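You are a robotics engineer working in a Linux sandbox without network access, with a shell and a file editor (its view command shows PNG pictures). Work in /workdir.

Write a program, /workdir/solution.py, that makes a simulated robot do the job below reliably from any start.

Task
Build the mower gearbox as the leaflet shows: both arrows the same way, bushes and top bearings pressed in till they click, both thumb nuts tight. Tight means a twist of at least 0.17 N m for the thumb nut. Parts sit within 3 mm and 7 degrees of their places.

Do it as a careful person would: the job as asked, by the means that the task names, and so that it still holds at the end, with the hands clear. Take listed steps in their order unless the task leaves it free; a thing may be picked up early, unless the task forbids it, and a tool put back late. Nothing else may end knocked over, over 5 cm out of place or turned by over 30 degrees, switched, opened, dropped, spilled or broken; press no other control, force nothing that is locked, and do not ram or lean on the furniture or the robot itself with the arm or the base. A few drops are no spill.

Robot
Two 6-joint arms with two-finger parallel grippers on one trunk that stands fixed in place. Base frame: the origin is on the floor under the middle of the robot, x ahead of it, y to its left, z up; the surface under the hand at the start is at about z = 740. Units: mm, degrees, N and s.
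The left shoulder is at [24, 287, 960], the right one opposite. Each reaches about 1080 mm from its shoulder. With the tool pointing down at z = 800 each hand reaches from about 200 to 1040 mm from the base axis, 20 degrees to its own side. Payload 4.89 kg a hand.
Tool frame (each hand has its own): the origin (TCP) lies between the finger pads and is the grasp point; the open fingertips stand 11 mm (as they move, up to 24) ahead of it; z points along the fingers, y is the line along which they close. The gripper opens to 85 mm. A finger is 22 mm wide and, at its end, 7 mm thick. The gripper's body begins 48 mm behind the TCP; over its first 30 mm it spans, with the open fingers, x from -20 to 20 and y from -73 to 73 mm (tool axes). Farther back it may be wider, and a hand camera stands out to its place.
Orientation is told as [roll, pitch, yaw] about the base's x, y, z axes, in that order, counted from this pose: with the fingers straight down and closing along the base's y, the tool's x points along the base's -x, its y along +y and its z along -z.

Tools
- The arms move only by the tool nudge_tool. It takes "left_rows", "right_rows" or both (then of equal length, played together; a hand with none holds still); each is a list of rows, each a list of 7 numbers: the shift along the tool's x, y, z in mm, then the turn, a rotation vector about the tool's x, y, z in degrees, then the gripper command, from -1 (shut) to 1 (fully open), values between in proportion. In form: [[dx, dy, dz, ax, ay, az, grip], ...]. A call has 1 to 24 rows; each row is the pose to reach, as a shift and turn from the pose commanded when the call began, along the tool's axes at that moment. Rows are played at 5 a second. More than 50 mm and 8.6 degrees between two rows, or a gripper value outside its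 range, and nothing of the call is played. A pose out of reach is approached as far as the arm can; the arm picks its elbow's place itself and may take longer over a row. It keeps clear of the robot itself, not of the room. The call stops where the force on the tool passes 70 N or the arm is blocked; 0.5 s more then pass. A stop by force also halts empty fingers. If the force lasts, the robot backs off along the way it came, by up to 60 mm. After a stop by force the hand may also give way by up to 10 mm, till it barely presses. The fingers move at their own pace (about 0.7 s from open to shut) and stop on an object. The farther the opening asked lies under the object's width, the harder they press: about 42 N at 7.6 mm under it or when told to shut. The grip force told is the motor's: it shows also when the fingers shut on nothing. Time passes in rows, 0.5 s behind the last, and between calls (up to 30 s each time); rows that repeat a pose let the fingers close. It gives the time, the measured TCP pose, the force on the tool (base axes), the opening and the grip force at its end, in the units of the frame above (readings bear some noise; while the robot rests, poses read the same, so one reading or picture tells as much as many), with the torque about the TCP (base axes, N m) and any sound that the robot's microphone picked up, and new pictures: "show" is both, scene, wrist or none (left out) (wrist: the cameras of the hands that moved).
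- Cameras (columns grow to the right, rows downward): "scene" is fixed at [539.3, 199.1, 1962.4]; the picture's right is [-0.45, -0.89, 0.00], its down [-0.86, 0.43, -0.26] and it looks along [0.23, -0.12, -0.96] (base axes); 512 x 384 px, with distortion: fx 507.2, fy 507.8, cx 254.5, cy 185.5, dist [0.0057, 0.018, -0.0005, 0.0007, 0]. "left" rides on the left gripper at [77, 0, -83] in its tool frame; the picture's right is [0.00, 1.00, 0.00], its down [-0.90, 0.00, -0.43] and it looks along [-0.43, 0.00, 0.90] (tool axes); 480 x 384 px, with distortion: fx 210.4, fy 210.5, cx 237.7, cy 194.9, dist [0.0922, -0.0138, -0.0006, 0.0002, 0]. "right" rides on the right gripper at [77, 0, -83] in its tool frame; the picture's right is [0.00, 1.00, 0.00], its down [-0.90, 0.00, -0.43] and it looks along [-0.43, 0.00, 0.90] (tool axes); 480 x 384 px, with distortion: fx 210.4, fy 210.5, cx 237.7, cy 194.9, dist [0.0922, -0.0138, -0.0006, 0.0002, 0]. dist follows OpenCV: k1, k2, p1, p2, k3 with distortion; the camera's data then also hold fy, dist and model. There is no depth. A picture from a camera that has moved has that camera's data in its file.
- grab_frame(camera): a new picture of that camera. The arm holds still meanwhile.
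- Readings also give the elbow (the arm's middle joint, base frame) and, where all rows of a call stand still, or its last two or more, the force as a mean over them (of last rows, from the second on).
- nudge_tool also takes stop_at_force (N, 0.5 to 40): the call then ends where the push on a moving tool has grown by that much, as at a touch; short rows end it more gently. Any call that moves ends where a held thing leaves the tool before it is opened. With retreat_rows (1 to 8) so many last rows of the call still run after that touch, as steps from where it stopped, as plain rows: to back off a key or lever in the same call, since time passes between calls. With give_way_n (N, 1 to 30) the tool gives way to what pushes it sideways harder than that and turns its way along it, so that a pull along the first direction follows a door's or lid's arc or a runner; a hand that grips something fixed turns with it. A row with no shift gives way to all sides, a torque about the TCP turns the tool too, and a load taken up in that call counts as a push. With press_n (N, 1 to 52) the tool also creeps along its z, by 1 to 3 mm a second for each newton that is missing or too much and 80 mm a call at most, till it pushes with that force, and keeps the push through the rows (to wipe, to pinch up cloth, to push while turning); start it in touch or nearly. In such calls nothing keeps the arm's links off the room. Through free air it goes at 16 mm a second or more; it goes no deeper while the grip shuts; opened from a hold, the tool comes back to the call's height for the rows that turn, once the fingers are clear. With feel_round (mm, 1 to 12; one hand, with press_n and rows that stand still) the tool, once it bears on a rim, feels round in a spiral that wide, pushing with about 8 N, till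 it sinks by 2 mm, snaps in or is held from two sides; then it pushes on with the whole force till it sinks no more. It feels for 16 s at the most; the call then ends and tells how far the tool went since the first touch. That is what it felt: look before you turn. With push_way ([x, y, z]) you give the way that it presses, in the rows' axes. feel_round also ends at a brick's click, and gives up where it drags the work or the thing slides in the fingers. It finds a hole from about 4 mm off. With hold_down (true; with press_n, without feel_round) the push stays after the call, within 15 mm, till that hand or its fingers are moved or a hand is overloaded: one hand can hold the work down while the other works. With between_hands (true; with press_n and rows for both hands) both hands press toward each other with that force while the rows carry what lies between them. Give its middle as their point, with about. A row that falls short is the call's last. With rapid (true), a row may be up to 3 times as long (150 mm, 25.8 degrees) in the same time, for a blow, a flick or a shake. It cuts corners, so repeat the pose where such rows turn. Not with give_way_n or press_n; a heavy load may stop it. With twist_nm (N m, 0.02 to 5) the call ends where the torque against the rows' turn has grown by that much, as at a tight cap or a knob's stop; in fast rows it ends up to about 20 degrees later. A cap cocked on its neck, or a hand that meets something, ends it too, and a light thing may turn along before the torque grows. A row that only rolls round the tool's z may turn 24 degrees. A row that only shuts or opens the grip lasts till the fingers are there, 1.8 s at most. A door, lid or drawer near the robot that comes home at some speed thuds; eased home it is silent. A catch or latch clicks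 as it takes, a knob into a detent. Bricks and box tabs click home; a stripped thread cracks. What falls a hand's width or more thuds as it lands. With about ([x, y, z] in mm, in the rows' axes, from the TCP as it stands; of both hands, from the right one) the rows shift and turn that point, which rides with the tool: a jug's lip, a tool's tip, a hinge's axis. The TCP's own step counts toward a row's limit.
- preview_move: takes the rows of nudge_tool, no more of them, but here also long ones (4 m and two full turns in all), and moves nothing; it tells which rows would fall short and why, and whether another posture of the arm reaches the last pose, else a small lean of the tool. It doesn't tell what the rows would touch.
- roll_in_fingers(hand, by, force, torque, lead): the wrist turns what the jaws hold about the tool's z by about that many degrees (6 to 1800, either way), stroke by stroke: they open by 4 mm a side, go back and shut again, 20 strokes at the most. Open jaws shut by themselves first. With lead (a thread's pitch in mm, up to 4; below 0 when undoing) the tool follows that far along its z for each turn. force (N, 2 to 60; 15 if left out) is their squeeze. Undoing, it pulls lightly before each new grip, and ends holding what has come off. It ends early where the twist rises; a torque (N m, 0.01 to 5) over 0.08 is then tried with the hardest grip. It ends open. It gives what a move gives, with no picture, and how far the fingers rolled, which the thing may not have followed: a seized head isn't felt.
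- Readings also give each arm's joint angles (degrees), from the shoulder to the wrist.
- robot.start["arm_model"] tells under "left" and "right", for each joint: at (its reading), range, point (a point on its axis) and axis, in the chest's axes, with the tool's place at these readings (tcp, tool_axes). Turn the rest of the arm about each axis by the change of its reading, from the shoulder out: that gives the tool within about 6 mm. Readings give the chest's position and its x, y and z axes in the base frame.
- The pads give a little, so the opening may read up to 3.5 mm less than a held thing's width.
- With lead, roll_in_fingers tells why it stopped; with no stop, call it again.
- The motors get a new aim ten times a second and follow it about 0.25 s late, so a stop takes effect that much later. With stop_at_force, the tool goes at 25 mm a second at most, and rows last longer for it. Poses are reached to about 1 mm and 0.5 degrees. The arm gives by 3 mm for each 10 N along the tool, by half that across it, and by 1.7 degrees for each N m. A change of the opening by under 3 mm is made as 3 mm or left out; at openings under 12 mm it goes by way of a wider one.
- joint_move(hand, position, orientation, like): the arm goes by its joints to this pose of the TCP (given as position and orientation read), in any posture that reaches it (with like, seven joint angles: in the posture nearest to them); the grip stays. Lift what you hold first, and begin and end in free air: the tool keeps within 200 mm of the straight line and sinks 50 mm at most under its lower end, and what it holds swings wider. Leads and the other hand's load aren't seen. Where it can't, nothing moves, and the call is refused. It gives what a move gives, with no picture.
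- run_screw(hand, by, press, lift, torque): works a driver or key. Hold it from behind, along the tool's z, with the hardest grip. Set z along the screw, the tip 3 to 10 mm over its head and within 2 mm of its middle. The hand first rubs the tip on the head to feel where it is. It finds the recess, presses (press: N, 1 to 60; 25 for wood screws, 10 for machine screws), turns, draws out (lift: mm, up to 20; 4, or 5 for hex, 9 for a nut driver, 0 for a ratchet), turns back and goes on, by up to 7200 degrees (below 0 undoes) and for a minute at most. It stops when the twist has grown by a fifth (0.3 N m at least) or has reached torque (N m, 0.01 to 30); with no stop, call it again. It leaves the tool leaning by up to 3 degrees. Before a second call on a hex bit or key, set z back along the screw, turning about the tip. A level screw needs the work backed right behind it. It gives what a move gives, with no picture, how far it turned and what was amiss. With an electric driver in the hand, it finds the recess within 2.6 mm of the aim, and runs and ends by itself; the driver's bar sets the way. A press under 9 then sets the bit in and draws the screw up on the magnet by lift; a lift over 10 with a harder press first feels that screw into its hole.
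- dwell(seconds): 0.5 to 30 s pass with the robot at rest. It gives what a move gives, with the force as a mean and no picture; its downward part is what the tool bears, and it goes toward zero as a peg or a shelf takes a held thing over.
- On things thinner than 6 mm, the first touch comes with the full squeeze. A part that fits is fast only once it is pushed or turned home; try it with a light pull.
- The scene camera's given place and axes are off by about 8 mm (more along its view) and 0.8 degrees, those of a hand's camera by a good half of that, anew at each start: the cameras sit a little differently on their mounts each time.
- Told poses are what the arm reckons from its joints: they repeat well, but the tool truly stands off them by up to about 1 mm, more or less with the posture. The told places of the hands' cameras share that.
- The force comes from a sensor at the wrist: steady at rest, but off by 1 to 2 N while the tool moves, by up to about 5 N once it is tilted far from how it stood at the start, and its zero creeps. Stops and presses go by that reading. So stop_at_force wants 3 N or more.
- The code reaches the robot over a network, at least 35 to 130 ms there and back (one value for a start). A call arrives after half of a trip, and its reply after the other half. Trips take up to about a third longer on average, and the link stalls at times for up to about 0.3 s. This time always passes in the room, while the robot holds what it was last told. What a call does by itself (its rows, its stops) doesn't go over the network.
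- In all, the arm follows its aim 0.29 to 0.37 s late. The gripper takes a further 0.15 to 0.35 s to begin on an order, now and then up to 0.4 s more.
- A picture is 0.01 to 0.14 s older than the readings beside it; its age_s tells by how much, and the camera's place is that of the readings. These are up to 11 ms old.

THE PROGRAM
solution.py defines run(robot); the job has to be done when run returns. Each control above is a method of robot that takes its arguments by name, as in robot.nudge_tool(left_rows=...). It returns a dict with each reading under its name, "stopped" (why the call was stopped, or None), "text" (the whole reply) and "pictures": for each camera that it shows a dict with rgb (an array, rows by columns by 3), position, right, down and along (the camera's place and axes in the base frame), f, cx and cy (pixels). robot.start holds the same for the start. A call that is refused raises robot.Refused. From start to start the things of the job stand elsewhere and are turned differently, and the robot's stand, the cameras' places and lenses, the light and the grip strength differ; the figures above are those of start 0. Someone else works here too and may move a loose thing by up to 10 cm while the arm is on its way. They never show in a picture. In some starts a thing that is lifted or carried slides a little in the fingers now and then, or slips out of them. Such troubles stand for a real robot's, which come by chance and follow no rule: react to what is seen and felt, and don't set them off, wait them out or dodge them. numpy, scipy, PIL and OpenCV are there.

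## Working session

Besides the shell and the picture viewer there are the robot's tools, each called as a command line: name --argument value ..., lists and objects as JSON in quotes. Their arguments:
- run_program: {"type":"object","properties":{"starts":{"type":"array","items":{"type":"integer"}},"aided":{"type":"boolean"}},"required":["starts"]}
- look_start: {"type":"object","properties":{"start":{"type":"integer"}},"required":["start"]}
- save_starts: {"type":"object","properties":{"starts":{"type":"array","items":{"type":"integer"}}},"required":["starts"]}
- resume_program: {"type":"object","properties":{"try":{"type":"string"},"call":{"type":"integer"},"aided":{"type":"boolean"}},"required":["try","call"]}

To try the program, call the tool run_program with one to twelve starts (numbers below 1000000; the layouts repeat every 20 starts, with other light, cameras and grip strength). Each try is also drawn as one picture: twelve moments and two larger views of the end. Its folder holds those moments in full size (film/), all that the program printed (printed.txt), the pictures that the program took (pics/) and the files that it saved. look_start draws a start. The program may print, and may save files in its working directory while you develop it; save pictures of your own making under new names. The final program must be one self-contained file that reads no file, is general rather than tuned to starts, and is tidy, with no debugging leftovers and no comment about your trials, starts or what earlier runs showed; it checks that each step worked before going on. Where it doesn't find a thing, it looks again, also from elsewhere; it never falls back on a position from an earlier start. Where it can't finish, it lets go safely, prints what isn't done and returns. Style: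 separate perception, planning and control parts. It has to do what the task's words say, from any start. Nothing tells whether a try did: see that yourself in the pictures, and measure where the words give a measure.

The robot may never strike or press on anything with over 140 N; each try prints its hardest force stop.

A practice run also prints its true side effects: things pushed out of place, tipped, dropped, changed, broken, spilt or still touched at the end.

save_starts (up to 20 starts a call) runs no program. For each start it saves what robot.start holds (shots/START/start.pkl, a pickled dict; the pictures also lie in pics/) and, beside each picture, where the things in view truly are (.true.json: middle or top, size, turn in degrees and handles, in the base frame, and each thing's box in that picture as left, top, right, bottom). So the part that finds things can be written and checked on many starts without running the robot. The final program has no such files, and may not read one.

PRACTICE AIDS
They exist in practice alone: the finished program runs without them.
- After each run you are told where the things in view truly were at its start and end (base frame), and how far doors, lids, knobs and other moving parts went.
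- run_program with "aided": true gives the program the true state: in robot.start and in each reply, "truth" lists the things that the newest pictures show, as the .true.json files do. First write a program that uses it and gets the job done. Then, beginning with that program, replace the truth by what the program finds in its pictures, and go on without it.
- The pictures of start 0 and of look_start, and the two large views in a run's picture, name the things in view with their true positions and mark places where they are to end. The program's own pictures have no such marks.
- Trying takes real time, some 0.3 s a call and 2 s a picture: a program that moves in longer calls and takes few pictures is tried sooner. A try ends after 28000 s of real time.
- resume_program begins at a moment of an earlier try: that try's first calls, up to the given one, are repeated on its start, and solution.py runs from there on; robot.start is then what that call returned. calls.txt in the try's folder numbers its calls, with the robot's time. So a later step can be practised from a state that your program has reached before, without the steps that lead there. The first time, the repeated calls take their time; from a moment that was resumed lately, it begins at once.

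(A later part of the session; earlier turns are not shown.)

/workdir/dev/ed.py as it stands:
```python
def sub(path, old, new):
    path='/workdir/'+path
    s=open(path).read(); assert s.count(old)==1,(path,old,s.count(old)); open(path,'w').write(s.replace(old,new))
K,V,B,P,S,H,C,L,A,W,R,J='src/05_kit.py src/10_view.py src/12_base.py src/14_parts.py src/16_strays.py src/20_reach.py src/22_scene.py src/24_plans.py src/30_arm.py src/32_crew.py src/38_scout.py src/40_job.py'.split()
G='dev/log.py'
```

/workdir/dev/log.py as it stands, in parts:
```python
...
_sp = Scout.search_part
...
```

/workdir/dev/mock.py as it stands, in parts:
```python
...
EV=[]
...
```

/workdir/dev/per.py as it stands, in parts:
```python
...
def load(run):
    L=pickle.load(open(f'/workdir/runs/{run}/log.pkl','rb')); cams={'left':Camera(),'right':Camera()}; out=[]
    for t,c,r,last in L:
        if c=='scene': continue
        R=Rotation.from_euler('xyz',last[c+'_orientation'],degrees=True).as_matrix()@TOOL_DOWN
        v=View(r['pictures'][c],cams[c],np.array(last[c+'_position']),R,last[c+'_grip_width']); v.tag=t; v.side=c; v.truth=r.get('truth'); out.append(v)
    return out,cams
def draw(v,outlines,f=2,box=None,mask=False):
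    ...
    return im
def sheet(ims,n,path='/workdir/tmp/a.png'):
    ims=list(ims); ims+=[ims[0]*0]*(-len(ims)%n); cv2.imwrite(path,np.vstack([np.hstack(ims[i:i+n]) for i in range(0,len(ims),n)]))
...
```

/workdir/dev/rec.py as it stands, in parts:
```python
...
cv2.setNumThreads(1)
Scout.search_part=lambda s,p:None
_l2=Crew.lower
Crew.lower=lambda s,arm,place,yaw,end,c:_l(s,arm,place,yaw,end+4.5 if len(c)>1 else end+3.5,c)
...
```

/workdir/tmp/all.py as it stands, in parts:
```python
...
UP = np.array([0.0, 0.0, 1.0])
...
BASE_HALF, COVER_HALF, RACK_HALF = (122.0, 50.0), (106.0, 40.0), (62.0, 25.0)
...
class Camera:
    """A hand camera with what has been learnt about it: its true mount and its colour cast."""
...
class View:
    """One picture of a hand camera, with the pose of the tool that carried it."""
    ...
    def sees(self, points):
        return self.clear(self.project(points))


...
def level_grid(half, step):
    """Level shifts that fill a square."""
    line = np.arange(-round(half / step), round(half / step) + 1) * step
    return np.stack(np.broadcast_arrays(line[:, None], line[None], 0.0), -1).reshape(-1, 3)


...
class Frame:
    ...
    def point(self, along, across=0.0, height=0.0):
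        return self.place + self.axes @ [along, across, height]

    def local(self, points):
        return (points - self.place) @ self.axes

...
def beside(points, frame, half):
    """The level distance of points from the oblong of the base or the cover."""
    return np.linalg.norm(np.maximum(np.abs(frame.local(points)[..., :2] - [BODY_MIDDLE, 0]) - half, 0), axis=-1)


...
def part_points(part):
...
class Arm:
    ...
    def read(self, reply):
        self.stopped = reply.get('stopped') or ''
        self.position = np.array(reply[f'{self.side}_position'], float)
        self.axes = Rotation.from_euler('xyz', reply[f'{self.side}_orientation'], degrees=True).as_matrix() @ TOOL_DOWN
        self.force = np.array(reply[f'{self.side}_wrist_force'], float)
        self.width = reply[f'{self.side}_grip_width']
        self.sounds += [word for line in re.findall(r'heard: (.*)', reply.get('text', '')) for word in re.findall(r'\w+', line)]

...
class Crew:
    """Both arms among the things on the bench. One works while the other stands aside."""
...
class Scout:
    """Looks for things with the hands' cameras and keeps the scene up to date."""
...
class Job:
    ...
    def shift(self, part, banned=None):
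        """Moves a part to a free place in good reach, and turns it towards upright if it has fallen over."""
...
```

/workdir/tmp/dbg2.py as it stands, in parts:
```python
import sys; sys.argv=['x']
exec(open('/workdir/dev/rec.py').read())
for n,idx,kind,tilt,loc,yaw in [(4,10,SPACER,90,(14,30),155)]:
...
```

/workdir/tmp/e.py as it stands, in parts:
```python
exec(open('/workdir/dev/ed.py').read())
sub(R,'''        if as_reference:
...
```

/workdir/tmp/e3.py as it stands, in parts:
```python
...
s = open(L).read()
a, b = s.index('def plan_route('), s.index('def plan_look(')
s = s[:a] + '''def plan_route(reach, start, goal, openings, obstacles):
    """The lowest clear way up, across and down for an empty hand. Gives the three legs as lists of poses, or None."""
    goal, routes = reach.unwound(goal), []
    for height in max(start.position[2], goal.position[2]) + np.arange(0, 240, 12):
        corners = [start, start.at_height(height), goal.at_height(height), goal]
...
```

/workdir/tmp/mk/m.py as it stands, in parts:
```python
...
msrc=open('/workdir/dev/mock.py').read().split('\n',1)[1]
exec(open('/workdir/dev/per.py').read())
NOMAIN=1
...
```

```bash
cd /workdir; python3 - <<'E'
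exec(open('/workdir/dev/ed.py').read())
sub('dev/rec.py', "Scout.search_part=lambda s,p:None\n", """def _sp(s,p):
    if p.foot[2]>741 and beside(p.foot,s.scene.base,COVER_HALF)>0:
        p.foot=np.r_[p.foot[:2],740.]
        while beside(part_points(p),s.scene.base,BASE_HALF).min()<.1: p.foot=p.foot+(lambda d:d/np.linalg.norm(d))((p.foot-s.scene.base.point(np.clip(s.scene.base.local(p.foot)[0],-80,70)))*[1,1,0])
Scout.search_part=_sp
_st=Crew.stroke
def st(s,arm,start,shift):
    EV.append(f'STROKE({arm.side[0]} {np.round(shift@s.scene.base.axes)[:2]} t{start.tilt} z{start.position[2]-740-24:.0f})'); arm.robot.want=0; return _st(s,arm,start,shift)*(1-6/np.linalg.norm(shift))
Crew.stroke=st
""")
E
(timeout 560 python3 dev/rec.py near,deck,path 4 8 7  > tmp/rec_a.txt 2>&1 &); timeout 560 python3 dev/rec.py near,deck,path 9 13 19 17 > tmp/rec_b.txt 2>&1; sleep 5; cat tmp/rec_a.txt tmp/rec_b.txt | awk '{print $1,$2}' | sort | uniq -c; cat tmp/rec_a.txt tmp/rec_b.txt | grep "FAIL\|STROKE" | cut -c1-350
```

```text
      1 FAIL deck
     39 ok deck
     42 ok near
     40 ok path
ok   near short shaft t90 n4 i8 at [852. -83.] loc [ 58. -70.] y175 STROKE(r [-76.  -4.] t0 z3) r10/-7* r10/-52* r10 ['the short shaft could not be taken where it lay'] 3s
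ok   deck small gear t180 n4 i13 at [813. -69.] loc [ 49. -30.] y-133 STROKE(r [-35. -68.] t-20 z35) r34/38* r34/38* r22 ['the small gear could not be taken where it lay'] 3s
ok   deck small gear t0 n8 i13 at [798.  63.] loc [ 41. -28.] y94 STROKE(l [-23. -72.] t0 z36) l22 ['the small gear could not be taken where it lay'] 2s
ok   deck spacer t90 n7 i10 at [736. 122.] loc [ 30. -24.] y17 STROKE(l [-28. -70.] t-20 z36) l18/38* l18 ['the spacer could not be taken where it lay'] 4s
ok   deck spacer t0 n9 i10 at [ 885. -168.] loc [ 59. -16.] y58 STROKE(r [ -5. -76.] t-20 z30) r18 ['the spacer could not be taken where it lay'] 2s
ok   near thumb nut t0 n9 i16 at [ 972. -125.] loc [149.  21.] y165 STROKE(r [-33.  68.] t-20 z11) r23/-10* r23 ['the thumb nut could not be taken where it lay'] 2s
ok   deck small gear t180 n13 i13 at [ 700. -102.] loc [ 33. -28.] y17 STROKE(l [-17. -74.] t-35 z38) l34/38* r34/-52* r22 ['the small gear could not be taken where it lay'] 8s
ok   deck small gear t0 n19 i13 at [817.  18.] loc [66. 21.] y-46 STROKE(l [-11.  75.] t-20 z38) l22 ['the small gear could not be taken where it lay'] 2s
ok   deck spacer t0 n17 i10 at [801.  11.] loc [64. -6.] y-133 STROKE(r [ 20. -73.] t-35 z30) r18 ['the spacer could not be taken where it lay'] 4s
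FAIL deck small gear t180 n17 i13 at [762.  45.] loc [24. 28.] y125  ['the small gear could not be taken where it lay', 'it went wrong too often'] 211s
```

```bash
cd /workdir; ls -la dev; cat dev/res*.py 2>/dev/null; cat dev/slip.py
```

```text
total 232
drwxr-xr-x  2 agent agent 4096 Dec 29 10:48 .
drwxr-xr-x 10 agent agent 4096 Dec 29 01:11 ..
-rwxr-xr-x  1 agent agent  209 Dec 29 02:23 b.sh
-rw-r--r--  1 agent agent 1621 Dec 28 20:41 ba1.py
-rw-r--r--  1 agent agent 1964 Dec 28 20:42 ba2.py
-rw-r--r--  1 agent agent 6356 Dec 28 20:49 c1.py
-rw-r--r--  1 agent agent 1741 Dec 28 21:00 c2.py
-rw-r--r--  1 agent agent 1631 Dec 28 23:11 c3.py
-rw-r--r--  1 agent agent 1378 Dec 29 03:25 d0.py
-rw-r--r--  1 agent agent  654 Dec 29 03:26 d1.py
-rw-r--r--  1 agent agent  379 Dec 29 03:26 d2.py
-rw-r--r--  1 agent agent  854 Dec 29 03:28 d3.py
-rw-r--r--  1 agent agent 1229 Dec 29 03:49 d4.py
-rw-r--r--  1 agent agent  487 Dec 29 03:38 d5.py
-rw-r--r--  1 agent agent  891 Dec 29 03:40 d6.py
-rw-r--r--  1 agent agent 1011 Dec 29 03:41 d7.py
-rw-r--r--  1 agent agent  752 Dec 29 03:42 d8.py
-rw-r--r--  1 agent agent  936 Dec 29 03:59 d9.py
-rw-r--r--  1 agent agent 3070 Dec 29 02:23 drop.py
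-rw-r--r--  1 agent agent 1213 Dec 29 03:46 e1.py
-rw-r--r--  1 agent agent  398 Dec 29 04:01 ed.py
-rw-r--r--  1 agent agent 2418 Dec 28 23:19 f1.py
-rw-r--r--  1 agent agent 1636 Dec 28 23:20 f2.py
-rw-r--r--  1 agent agent 1509 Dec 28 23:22 f3.py
-rw-r--r--  1 agent agent 1216 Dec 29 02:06 f4.py
-rw-r--r--  1 agent agent  658 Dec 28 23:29 f5.py
-rw-r--r--  1 agent agent 1156 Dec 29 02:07 f6.py
-rw-r--r--  1 agent agent  524 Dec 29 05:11 h1.py
-rw-r--r--  1 agent agent 6989 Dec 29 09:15 log.py
-rw-r--r--  1 agent agent 1097 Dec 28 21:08 m1.py
-rw-r--r--  1 agent agent 2355 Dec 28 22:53 m2.py
-rw-r--r--  1 agent agent 4209 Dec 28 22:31 mlib.py
-rw-r--r--  1 agent agent 4291 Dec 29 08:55 mock.py
-rw-r--r--  1 agent agent 2518 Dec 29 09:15 near.py
-rw-r--r--  1 agent agent  990 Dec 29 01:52 p1.py
-rw-r--r--  1 agent agent  583 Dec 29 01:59 p2.py
-rw-r--r--  1 agent agent 1121 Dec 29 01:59 p3.py
-rw-r--r--  1 agent agent  744 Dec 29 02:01 p4.py
-rw-r--r--  1 agent agent 1027 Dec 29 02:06 p5.py
-rw-r--r--  1 agent agent 1242 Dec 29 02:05 p6.py
-rw-r--r--  1 agent agent 2491 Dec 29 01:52 per.py
-rw-r--r--  1 agent agent 1788 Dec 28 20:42 reach.py
-rw-r--r--  1 agent agent 3913 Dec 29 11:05 rec.py
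-rw-r--r--  1 agent agent 1463 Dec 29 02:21 s1.py
-rw-r--r--  1 agent agent  570 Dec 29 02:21 s2.py
-rw-r--r--  1 agent agent 1547 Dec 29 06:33 slip.py
-rw-r--r--  1 agent agent  597 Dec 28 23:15 t1.py
-rw-r--r--  1 agent agent  468 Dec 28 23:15 t2.py
-rw-r--r--  1 agent agent  626 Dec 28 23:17 t3.py
-rw-r--r--  1 agent agent 2469 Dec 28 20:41 vw.py
-rw-r--r--  1 agent agent 1465 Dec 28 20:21 x1.py
-rw-r--r--  1 agent agent 2790 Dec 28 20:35 x2.py
-rw-r--r--  1 agent agent 1329 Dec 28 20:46 x3.py
-rw-r--r--  1 agent agent 2850 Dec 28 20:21 xlib.py

# forced slips: the fingers open a little while a part is carried
SLIP = dict(p=0.35, kinds=None, due=None, seen=set(), rng=None, most=99)
_lift = Crew.lift
def _lifted(self, arm):
    if SLIP['rng'] is None: SLIP['rng'] = np.random.default_rng(int(abs(self.scene.base.place[0] * 100)))
    rng, key = SLIP['rng'], (len(self.scene.filled), arm.hold.kind.name)
    SLIP['due'] = None
    if key not in SLIP['seen'] and SLIP['most'] > 0 and STEP[0] == arm.hold.kind.name:
        SLIP['seen'].add(key)
        p = SLIP['p'] if SLIP['kinds'] is None else SLIP['kinds'].get(arm.hold.kind.name, 0)
        if rng.random() < p: SLIP['due'] = int(rng.integers(3, 36)); SLIP['most'] -= 1
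    return _lift(self, arm)
Crew.lift = _lifted
_acall = Arm.call
def _slipping(self, control, **kw):
    key = f'{self.side}_rows'
    if SLIP['due'] is None or not self.hold or control != 'nudge_tool' or 'press_n' in kw: return _acall(self, control, **kw)
    rows = kw[key]
    if SLIP['due'] >= len(rows):
        SLIP['due'] -= len(rows); return _acall(self, control, **kw)
    i, SLIP['due'] = SLIP['due'], None
    grip = 2 * (self.hold.width + 7) / 85 - 1
    rows = [list(r) for r in (rows + rows[-1:] * 3)[:i + 4]][:24]
    for r in rows[i:]: r[6] = grip
    _acall(self, control, **{**kw, key: rows})
    self.aim_where_it_is()
    _acall(self, 'nudge_tool', **{key: [[0, 0, 0, 0, 0, 0, -1]] * 2})
    note('FORCED SLIP', self.hold.kind.name, 'foot', self.held_foot, 'w', self.width)
    self.stopped = 'the held thing left the tool'
Arm.call = _slipping
```

```bash
cd /workdir; awk '/STEP thumb nut/{c++} /STEP top bearing/{c=0} c>=1' runs/029_start5/notes.txt | cut -c1-260 | head -90
```

```text
[937 2030] STEP thumb nut cpu 466
[943 2038]   body [756.74   3.64 740.66] -0.52 moved [-0.31 -0.07  0.66] 0.21 0.86 266
[945 2043]   locate thumb nut [ 681.09 -426.98  740.  ] moved [0.61 0.1  0.  ]
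[948 2049]   picked right thumb nut yaw 2 tilt 0 lean 0 w 23.6 [1.5 0.1 0.7] tips 3.3
[951 2058] FORCED SLIP thumb nut foot [818.56 -63.53 824.6 ] w 0.0 local [ 62.42 -66.61  84.6 ]
[954 2063] PRINT thumb nut: the thumb nut has slipped out of the fingers
[963 2078]   strays thumb nut 3 last [818.56 -63.53 740.  ] [('thumb nut [805.3 -81.8 740. ] yaw 129 tilt 90', 0.47, 1.4)]
[969 2096]   examined 3 thumb nut [805.1 -82.3 740. ] yaw 129 tilt 90 0.61 1.52 truth []
[974 2106]   picked right thumb nut yaw 129 tilt 38.0 lean 90 w 24.0 [-1.   0.2 -0.5] tips 0.6
[979 2119]   lowered 0.3 end -3.2 yaw -67 F [-0.7  0.9 -0.5] w 24.0
[981 2121]   set down [ 813. -114.  740.] -67 -52
[987 2131]   body [756.46   3.54 740.31] -0.51 moved [-0.28 -0.09  0.31] 0.0 0.86 264
[989 2136]   locate thumb nut [ 813.02 -114.32  740.  ] moved [ 0.02 -0.32  0.  ]
[992 2143]   picked right thumb nut yaw -62 tilt 0 lean 0 w 24.0 [0.7 0.3 0.6] tips 4.0
[996 2156]   lowered 76.7 end 76.9 yaw 179 F [0.5 0.  0.2] w 24.0
[997 2158] PRINT thumb nut: the thumb nut does not go into its place
[1000 2165]   lowered 0.1 end -3.5 yaw 173 F [0.5 0.  0.5] w 24.0
[1002 2168]   set down [ 873. -102.  740.] 173 0
[1012 2186]   strays thumb nut 3 last [ 873. -102.  740.] [('thumb nut [ 874.  -102.5  740. ] yaw 0 tilt 0', 0.87, 1.77)]
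[1018 2203]   examined 3 thumb nut [ 873.8 -102.8  740. ] yaw 0 tilt 0 0.85 1.75 truth []
[1023 2210]   body [756.71   3.56 740.45] -0.51 moved [0.25 0.02 0.45] 0.0 0.86 266
[1025 2214]   locate thumb nut [ 732.25 -438.97  740.  ] moved [-0.14 -0.15  0.  ]
[1028 2220]   picked right thumb nut yaw 137 tilt 0 lean 0 w 23.6 [0.8 0.2 0.5] tips 4.2
[1033 2234]   lowered 81.8 end 76.9 yaw 179 F [0.8 0.2 0.3] w 23.6
[1034 2301]    !! right roll_in_fingers [843.2, 2.7, 846.3] [1.2, 0.2, -0.1] 35.2 []  ['fingers rolled: 1210.0']
[1035 2366]    !! right roll_in_fingers [843.3, 2.8, 842.7] [1.0, 0.2, 0.2] 34.8 []  ['fingers rolled: 900.0']
[1036 2390]    !! right roll_in_fingers [843.6, 2.6, 841.7] [0.7, 0.3, 0.5] 34.8 [] the twist at the wrist rose to the torque asked for ['fingers rolled: 61.0']
[1043 2401]   bears 0.32 F [ 1.  -0.1  1.2] w 13.9
[1046 2405] STEP thumb nut cpu 481
[1052 2412]   body [756.84   3.65 739.94] -0.61 moved [ 0.13  0.09 -0.06] -0.09 0.84 287
[1054 2415]   locate thumb nut [ 874.22 -102.6   740.  ] moved [0.47 0.15 0.  ]
[1057 2421]   picked right thumb nut yaw -48 tilt 0 lean 0 w 24.0 [1.4 0.2 0.7] tips 4.1
[1060 2432]   lowered 76.7 end 76.9 yaw -1 F [1.1 0.1 0.2] w 24.0
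[1061 2434] PRINT thumb nut: the thumb nut does not go into its place
[1064 2441]   lowered -0.2 end -3.5 yaw -6 F [1.2 0.1 0.2] w 24.0
[1066 2444]   set down [ 717. -114.  740.] -6 0
[1075 2459]   strays thumb nut 3 last [ 717. -114.  740.] [('thumb nut [ 716.5 -115.   740. ] yaw 0 tilt 0', 0.86, 1.75)]
[1081 2476]   examined 3 thumb nut [ 716.8 -115.2  740. ] yaw 0 tilt 0 0.8 1.68 truth []
[1086 2485]   body [756.79   3.46 740.13] -0.58 moved [-0.05 -0.19  0.13] 0.03 0.86 294
[1088 2490]   locate thumb nut [ 716.73 -114.95  740.  ] moved [-0.02  0.3   0.  ]
[1091 2496]   picked right thumb nut yaw 179 tilt 0 lean 0 w 23.6 [0.9 0.  0.2] tips 3.9
[1094 2508]   lowered 76.9 end 76.9 yaw -1 F [ 0.9  0.  -0.1] w 23.6
[1095 2509] PRINT thumb nut: the thumb nut does not go into its place
[1098 2517]   lowered 0.3 end -3.5 yaw -6 F [1.  0.  0.3] w 23.6
[1100 2520]   set down [ 717. -114.  740.] -6 0
[1109 2535]   strays thumb nut 3 last [ 717. -114.  740.] [('thumb nut [ 716.5 -115.   740. ] yaw 0 tilt 0', 0.85, 1.73)]
[1115 2551]   examined 3 thumb nut [ 716.8 -115.2  740. ] yaw 0 tilt 0 0.8 1.68 truth []
[1120 2560]   body [757.02   3.4  739.87] -0.6 moved [ 0.23 -0.07 -0.13] -0.03 0.85 289
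[1122 2565]   locate thumb nut [ 716.38 -115.1   740.  ] moved [-0.37  0.15  0.  ]
[1125 2571]   picked right thumb nut yaw 179 tilt 0 lean 0 w 23.6 [1.1 0.6 0.7] tips 4.0
[1126 2573]    !! right nudge_tool [716.2, -114.6, 802.1] [0.4, -0.1, 0.1] 0.0 [] stopped in row 6 (right hand): the held thing left the tool []
[1129 2577] PRINT thumb nut: the thumb nut has slipped out of the fingers
[1138 2591]   strays thumb nut 3 last [ 715.98 -114.6   740.  ] [('thumb nut [ 718.  -109.5  740. ] yaw 0 tilt 0', 0.85, 1.72), ('thumb nut [922.2  25.  740. ] yaw 0 tilt 82', 0.36, 0.62)]
[1144 2610]   examined 3 thumb nut [ 718.  -109.8  740. ] yaw 0 tilt 0 0.84 1.72 truth []
[1149 2618]   body [756.82   3.45 740.  ] -0.59 moved [-0.2   0.06  0.  ] 0.01 0.84 285
[1151 2622]   locate thumb nut [ 718.19 -109.55  740.  ] moved [0.19 0.2  0.  ]
[1154 2628]   picked right thumb nut yaw -60 tilt 0 lean 0 w 23.6 [0.6 0.3 0.6] tips 4.1
[1157 2638]   lowered 77.0 end 76.9 yaw -1 F [ 0.8 -0.4  0.1] w 23.6
[1158 2640] PRINT thumb nut: the thumb nut does not go into its place
[1161 2647]   lowered -0.1 end -3.5 yaw -6 F [ 0.4 -0.2 -0.5] w 23.6
[1163 2650]   set down [ 717. -114.  740.] -6 0
[1172 2664]   strays thumb nut 3 last [ 717. -114.  740.] [('thumb nut [ 716.5 -114.5  740. ] yaw 0 tilt 0', 0.86, 1.73)]
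[1178 2682]   examined 3 thumb nut [ 717.  -114.2  740. ] yaw 0 tilt 0 0.82 1.7 truth []
[1183 2691]   body [756.92   3.73 740.02] -0.57 moved [0.1  0.27 0.02] 0.02 0.86 292
[1185 2694]   locate thumb nut [ 716.68 -114.22  740.  ] moved [-0.32  0.03  0.  ]
[1188 2701]   picked right thumb nut yaw -46 tilt 0 lean 0 w 23.6 [1.2 0.1 0.1] tips 4.2
[1189 2703]    !! right nudge_tool [716.7, -114.1, 802.4] [0.6, 0.1, 0.5] 0.0 [] stopped in row 6 (right hand): the held thing left the tool []
[1192 2707] PRINT thumb nut: the thumb nut has slipped out of the fingers
[1201 2722]   strays thumb nut 3 last [ 716.34 -113.78  740.  ] [('thumb nut [ 730.2 -100.5  741. ] yaw 42 tilt 90', 0.52, 1.42), ('thumb nut [919.   23.5 740. ] yaw 5 tilt 82', 0.36, 0.64)]
[1207 2739]   examined 3 thumb nut [ 730.5 -100.2  740. ] yaw 45 tilt 90 0.57 1.47 truth []
[1212 2750]   picked right thumb nut yaw 45 tilt 38.0 lean 90 w 24.0 [2.2 2.5 0.7] tips 0.7
[1216 2760]   lowered 0.6 end -3.1 yaw -26 F [-1.1 -1.1 -0.9] w 24.0
[1218 2763]   set down [ 717. -114.  740.] -26 -52
[1224 2771]   body [756.93   3.8  740.11] -0.59 moved [0.01 0.08 0.11] -0.02 0.84 287
[1226 2774]   locate thumb nut [ 717.04 -114.19  740.  ] moved [ 0.04 -0.19  0.  ]
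[1229 2780]   picked right thumb nut yaw -46 tilt 0 lean 0 w 22.8 [1.2 0.5 0.6] tips 3.9
[1233 2790]   lowered 81.9 end 76.9 yaw -1 F [0.4 0.8 0. ] w 22.8
[1234 2854]    !! right roll_in_fingers [658.8, 4.5, 846.7] [0.7, 0.6, 0.2] 34.8 []  ['fingers rolled: 1030.0']
[1235 2918]    !! right roll_in_fingers [658.9, 4.5, 843.2] [1.5, 0.8, 0.4] 34.8 []  ['fingers rolled: 900.0']
[1236 2954]    !! right roll_in_fingers [658.9, 4.6, 841.7] [1.1, 0.5, 0.2] 34.8 [] the twist at the wrist rose to the torque asked for ['fingers rolled: 226.0']
[1243 2965]   bears 0.12 F [0.9 0.2 1.2] w 13.7
```

```bash
cd /workdir; grep -B9 -A6 "did not find the bush" runs/029_start5/notes.txt | cut -c1-260; echo; grep -B5 -A8 "did not find the double" runs/029_start2/notes.txt | cut -c1-260; echo;  grep -B5 -A8 "did not find the pulley" runs/029_start3/notes.txt | cut -c1-260
```

```text
[179 336]   lowered 18.2 end 5.0 yaw -1 F [0.  0.2 0.1] w 21.6
[181 344]    !! left nudge_tool [756.1, 3.2, 783.8] [0.6, 0.4, 1.4] 20.8 [] stopped in row 2 (left hand): it sank and bears again, or is held from two sides []
[183 346]   lowered 8.9 end 5.0 yaw -1 F [ 0.2 -0.7  0.4] w 20.8
[190 357]   bears 0.52 F [ 0.5 -0.1  0.9] w 13.9
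[191 359]    !! left nudge_tool [757.8, 4.2, 789.7] [-6.5, 3.0, 21.2] 14.4 ['snap']  []
[191 359]   pressed True 25.33 F [-6.5  3.  21.2] w 14.4
[194 364] STEP bush cpu 43
[200 371]   body [757.58   4.22 739.87] -0.71 moved [ 0.   -0.29 -0.13] -0.07 0.78 208
[202 374]   locate bush [787.8  69.9 740. ] moved [0.36 8.72 0.  ]
[207 384] PRINT bush: the fingers did not find the bush
[216 399]   strays bush 3 last [787.8  69.9 740. ] [('bush [788.8  63.4 740. ] yaw 0 tilt 180', 0.48, 1.37), ('bush [ 851.  -209.   740.2] yaw 102 tilt 90', 0.37, 0.6)]
[222 419]   examined 3 bush [788.6  65.6 740. ] yaw 76 tilt 63 0.39 1.22 truth ([788.0, 63.0, 752.0], 155)
[228 432] PRINT bush: the fingers did not find the bush
[237 447]   strays bush 3 last [788.55  65.65 740.  ] [('bush [788.8  63.2 740. ] yaw 0 tilt 180', 0.49, 1.38), ('bush [801.6   4.8 766. ] yaw 0 tilt 180', 0.41, 0.66)]
[243 469]   examined 3 bush [788.5  64.2 740. ] yaw 0 tilt 180 0.45 1.24 truth ([787.0, 63.0, 752.0], 155)
[247 481]   picked left bush yaw 100 tilt 8.0 lean 180 w 21.1 [-0.7  0.5  5.6] tips -0.8
[251 490]   lowered 0.2 end -2.7 yaw 108 F [ 0.4 -0.2  0.9] w 21.1
[253 493]   set down [789. 126. 740.] 108 8
[262 507]   strays bush 3 last [789. 126. 740.] [('bush [791.5 120.8 740. ] yaw 0 tilt 180', 0.72, 1.65), ('bush [798.8   9.8 766. ] yaw 0 tilt 180', 0.4, 0.62)]

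[1301 2516]   strays double gear 3 last [799.81 -12.32 740.  ] [('double gear [779.9  81.9 740. ] yaw 0 tilt 0', 0.52, 1.12)]
[1307 2549]   examined 3 double gear [779.4  82.7 740. ] yaw 0 tilt 0 0.45 1.02 truth ([780.0, 82.0, 756.0], 180)
[1357 2622]   strays double gear 24 last [799.81 -12.32 740.  ] [('double gear [779.9  82.4 740. ] yaw 0 tilt 0', 0.51, 1.13)]
[1362 2661]   body [785.32 -62.37 740.78] 238.87 moved [-0.22 -0.39  0.78] 0.01 0.61 148
[1364 2666]   locate double gear [778.02  83.55 740.  ] moved [-1.37  0.89  0.  ]
[1369 2675] PRINT double gear: the fingers did not find the double gear
[1378 2690]   strays double gear 3 last [778.02  83.55 740.  ] [('double gear [780.   82.5 740. ] yaw 0 tilt 180', 0.6, 1.11)]
[1384 2726]   examined 3 double gear [779.8  82.5 740. ] yaw 0 tilt 180 0.63 1.26 truth ([780.0, 82.0, 756.0], 180)
[1388 2737]   picked left double gear yaw 340 tilt 38.0 lean 180 w 59.7 [ 0.8 -1.5 -0.3] tips 4.0
[1392 2747]   lowered 0.4 end -3.5 yaw -42 F [-2.6 -0.1 -2.4] w 59.7
[1394 2750]   set down [717. 258. 740.] -42 -52
[1403 2764]   strays double gear 3 last [717. 258. 740.] [('double gear [722.2 266.  740. ] yaw 318 tilt 88', 0.38, 1.06)]
[1409 2796]   examined 3 double gear [722.8 265.8 740. ] yaw 318 tilt 90 0.43 1.07 truth ([723.0, 265.0, 770.0], 90)
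[1413 2809]   picked left double gear yaw 318 tilt 38.0 lean 90 w 59.7 [ 0.1 -1.3  0.1] tips 17.2

[70 92] calibrated Frame(place=array([844.19, -33.54, 740.  ]), yaw=85.08224815788594) [-1.31 -1.25 11.98  0.21 -0.12  0.32]
[91 125] calibrated Frame(place=array([845.3 , -33.26, 740.  ]), yaw=84.96811249583287) [-4.55  0.48  2.93 -0.17  0.34 -0.05]
[91 125]   noted 44 missing [] cover Frame(place=array([ 928.11, -304.08,  740.24]), yaw=89.94291128896167) rack Frame(place=array([937.52, 213.07, 740.  ]), yaw=84.83613380071021) leaflet (array([1085., -331.,  740.]), array([1109.,   86.,  740.])) [('long sh
[91 125] STEP base cpu 23
[94 148]   locate pulley [ 715.37 -128.94  740.  ] moved [0.2  0.46 0.  ]
[99 156] PRINT base: the fingers did not find the pulley
[106 169]   strays pulley 3 last [ 715.37 -128.94  740.  ] [('pulley [ 656.  -185.5  740. ] yaw 0 tilt 180', 0.78, 1.62)]
[112 194]   examined 3 pulley [ 653.8 -187.   740. ] yaw 0 tilt 0 0.77 1.68 truth ([653.0, -187.0, 751.0], 0)
[115 200]   locate large gear [687.89  43.41 740.  ] moved [0.49 0.64 0.  ]
[118 206]   picked right large gear yaw 177 tilt 0 lean 0 w 21.2 [0.1 0.5 0.7] tips 13.4
[122 214]   lowered 0.5 end -3.5 yaw 167 F [-0.6  0.2 -1.3] w 21.2
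[124 217]   set down [669.  42. 740.] 167 0
[127 220]   locate dowel [750.44  41.62 740.  ] moved [0.03 0.56 0.  ]
[130 226]   picked right dowel yaw 174 tilt 0 lean 0 w 11.6 [ 0.2 -0.2  0.9] tips 3.5
```

```bash
cd /workdir; sed -n 20,60p dev/per.py; cat > tmp/n1.py <<'E'
exec(open('/workdir/dev/per.py').read())
L=pickle.load(open('/workdir/runs/029_start5/log.pkl','rb'))
ims=[]
for call,foot in ((945,(681,-427)),(1025,(732,-439)),(1226,(717,-114)),(989,(813,-114)),(1054,(874,-102.6)),(1088,(716.7,-115))):
    e=[e for e in L if e['call']==call][0]
    cam=Camera(); cam.error=e['error']; cam.wood=e['wood']
    v=View({**e['pic'],'rgb':cv2.imdecode(e['pic']['rgb'],1)},cam,e['position'],e['axes'],e['width'])
    im=draw(v,[],f=6,box=((*foot,750),32)); cv2.putText(im,str(call),(5,20),0,.7,(0,0,255),2); ims.append(im)
cv2.imwrite('/workdir/tmp/a.png',np.vstack([np.hstack(ims[:3]),np.hstack(ims[3:])]))
E
python3 tmp/n1.py
```

```text
    return im
def sheet(ims,n,path='/workdir/tmp/a.png'):
    ims=list(ims); ims+=[ims[0]*0]*(-len(ims)%n); cv2.imwrite(path,np.vstack([np.hstack(ims[i:i+n]) for i in range(0,len(ims),n)]))
STARTS='21 22 23 24 25 26 29 30 32 33 36 39'.split()
def loadcal(s):
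    vs,cams=load('020_start'+str(s)); c=pickle.load(open(f'/workdir/tmp/cal/{s}.pkl','rb'))
    for h in cams: cams[h].error,cams[h].wood=c[h][:2]
    for v in vs: v.mount(v.camera.error)
    th={}
    for v in vs:
        for t in (v.truth or []): th[(t['name'],tuple(t['centre']))]=t
    for f in glob.glob(f'/workdir/shots/{int(s)%20}/pics/*.true.json'):
        for t in json.load(open(f))['things']: th[(t['name'],tuple(t['centre']))]=t
    return vs,cams,Frame(c['left'][2],c['left'][3]),list(th.values())
def load2(run):
    L=pickle.load(open(f'/workdir/runs/{run}/log.pkl','rb')); cams={'left':Camera(),'right':Camera()}; out=[]
    for e in L:
        c=cams[e['side']]; c.error,c.wood=e['error'],e['wood']
    for e in L:
        pic=dict(e['pic']); pic['rgb']=cv2.imdecode(pic['rgb'],1)
        v=View(pic,cams[e['side']],e['position'],e['axes'],e['width'])
        for k in ('call','side','truth','step','hold'): setattr(v,k,e[k])
        v.tag=e.get('tag'); out.append(v)
    return out,cams
```

View /workdir/tmp/a.png

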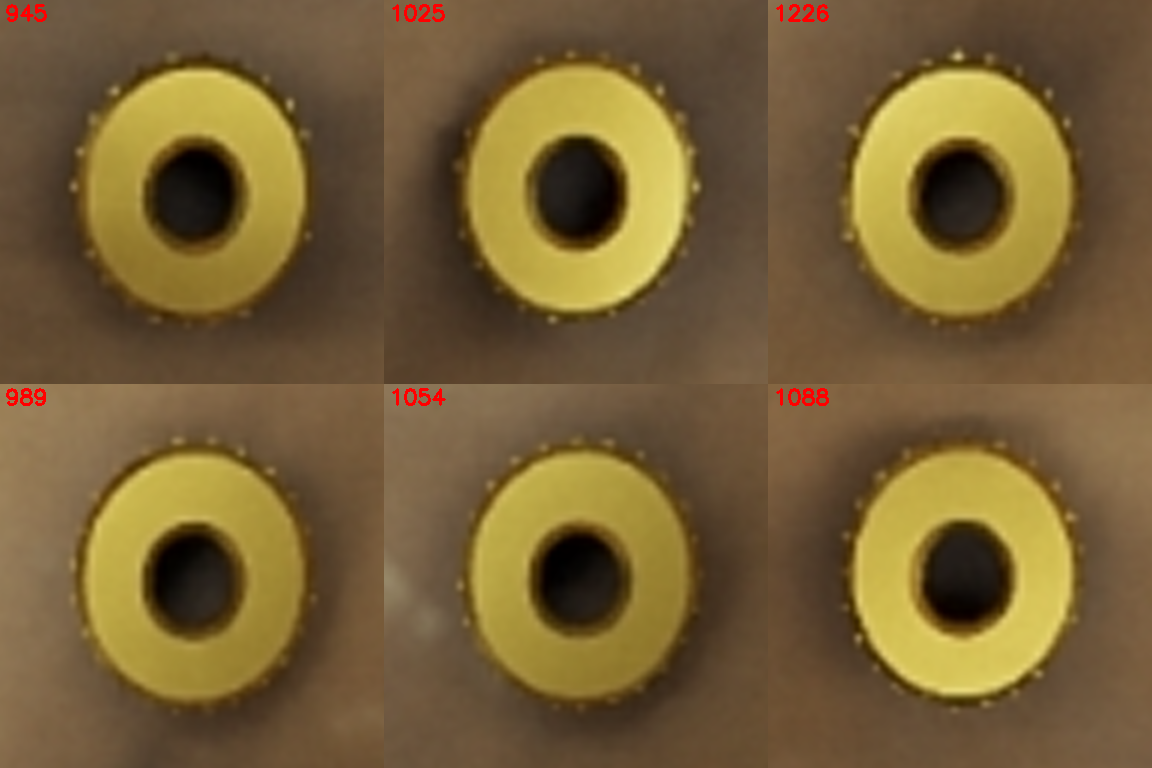

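```bash
cd /workdir; for f in runs/02[1-9]*/notes.txt; do grep -h "picked .* thumb nut .*lean -\?[1-9]\|thumb nut does not go\|roll_in_fingers.*rose\|thumb nut has slipped" $f | cut -c1-90 | awk -v f=$f '{ if ($0~/picked/) s=s" TURN"; else if ($0~/does not/) s=s" NOGO"; else if ($0~/slipped/) s=s" slip"; else s=s" ok"} END{if (s~/TURN|NOGO|slip/) print f, s}'; done
cat > tmp/n2.py <<'E'
exec(open('/workdir/dev/per.py').read())
best={}
for run in sorted(glob.glob('/workdir/runs/029_start*')):
    L=pickle.load(open(run+'/log.pkl','rb'))
    for e in L:
        for t in e['truth'] or []:
            if any(k in t['name'] for k in('shaft','dowel','spacer')) and (t['tilt'] in (0,180) or t['tilt']==90):
                c=np.array(t['centre']); eye=np.array(e['pic']['position']); d=np.linalg.norm(eye-c)
                key=(t['name'].replace('long','short'),t['tilt'])
                if d<200 and not e['hold']: best.setdefault(key,[]).append((d,run,e,c,t))
rows=[]
for key in sorted(best):
    ims=[];seen=set()
    for d,run,e,c,t in sorted(best[key],key=lambda x:x[0]):
        cam=Camera(); cam.error=e['error']; cam.wood=e['wood']
        v=View({**e['pic'],'rgb':cv2.imdecode(e['pic']['rgb'],1)},cam,e['position'],e['axes'],e['width'])
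        cc=c+(t['tilt']!=90)*{'short shaft':33,'long shaft':43}.get(t['name'],3)*UP
        if not v.sees(cc+level_grid(12,6)).all() or (run,tuple(c)) in seen: continue
        seen.add((run,tuple(c)))
        f=1.6 if 'shaft' in key[0] and key[1]==90 else 4
        im=draw(v,[],f=f,box=(cc,80/f)); im=cv2.resize(im,(160,160)); cv2.putText(im,f'{key[0][-6:]} {key[1]}',(3,14),0,.45,(0,0,255),1); ims.append(im)
        if len(ims)==8: break
    ims+=[np.zeros((160,160,3),np.uint8)]*(8-len(ims)); rows.append(np.hstack(ims))
cv2.imwrite('/workdir/tmp/a.png',np.vstack(rows))
E
python3 tmp/n2.py
```

```text
runs/025_start1/notes.txt  slip ok ok
runs/026_start12/notes.txt  ok slip ok
runs/027_start16/notes.txt  slip ok ok
runs/027_start19/notes.txt  ok slip ok
runs/029_start0/notes.txt  slip ok slip ok
runs/029_start2/notes.txt  slip ok ok
runs/029_start3/notes.txt  ok slip ok
runs/029_start5/notes.txt  slip TURN NOGO ok NOGO NOGO slip NOGO slip TURN ok
```

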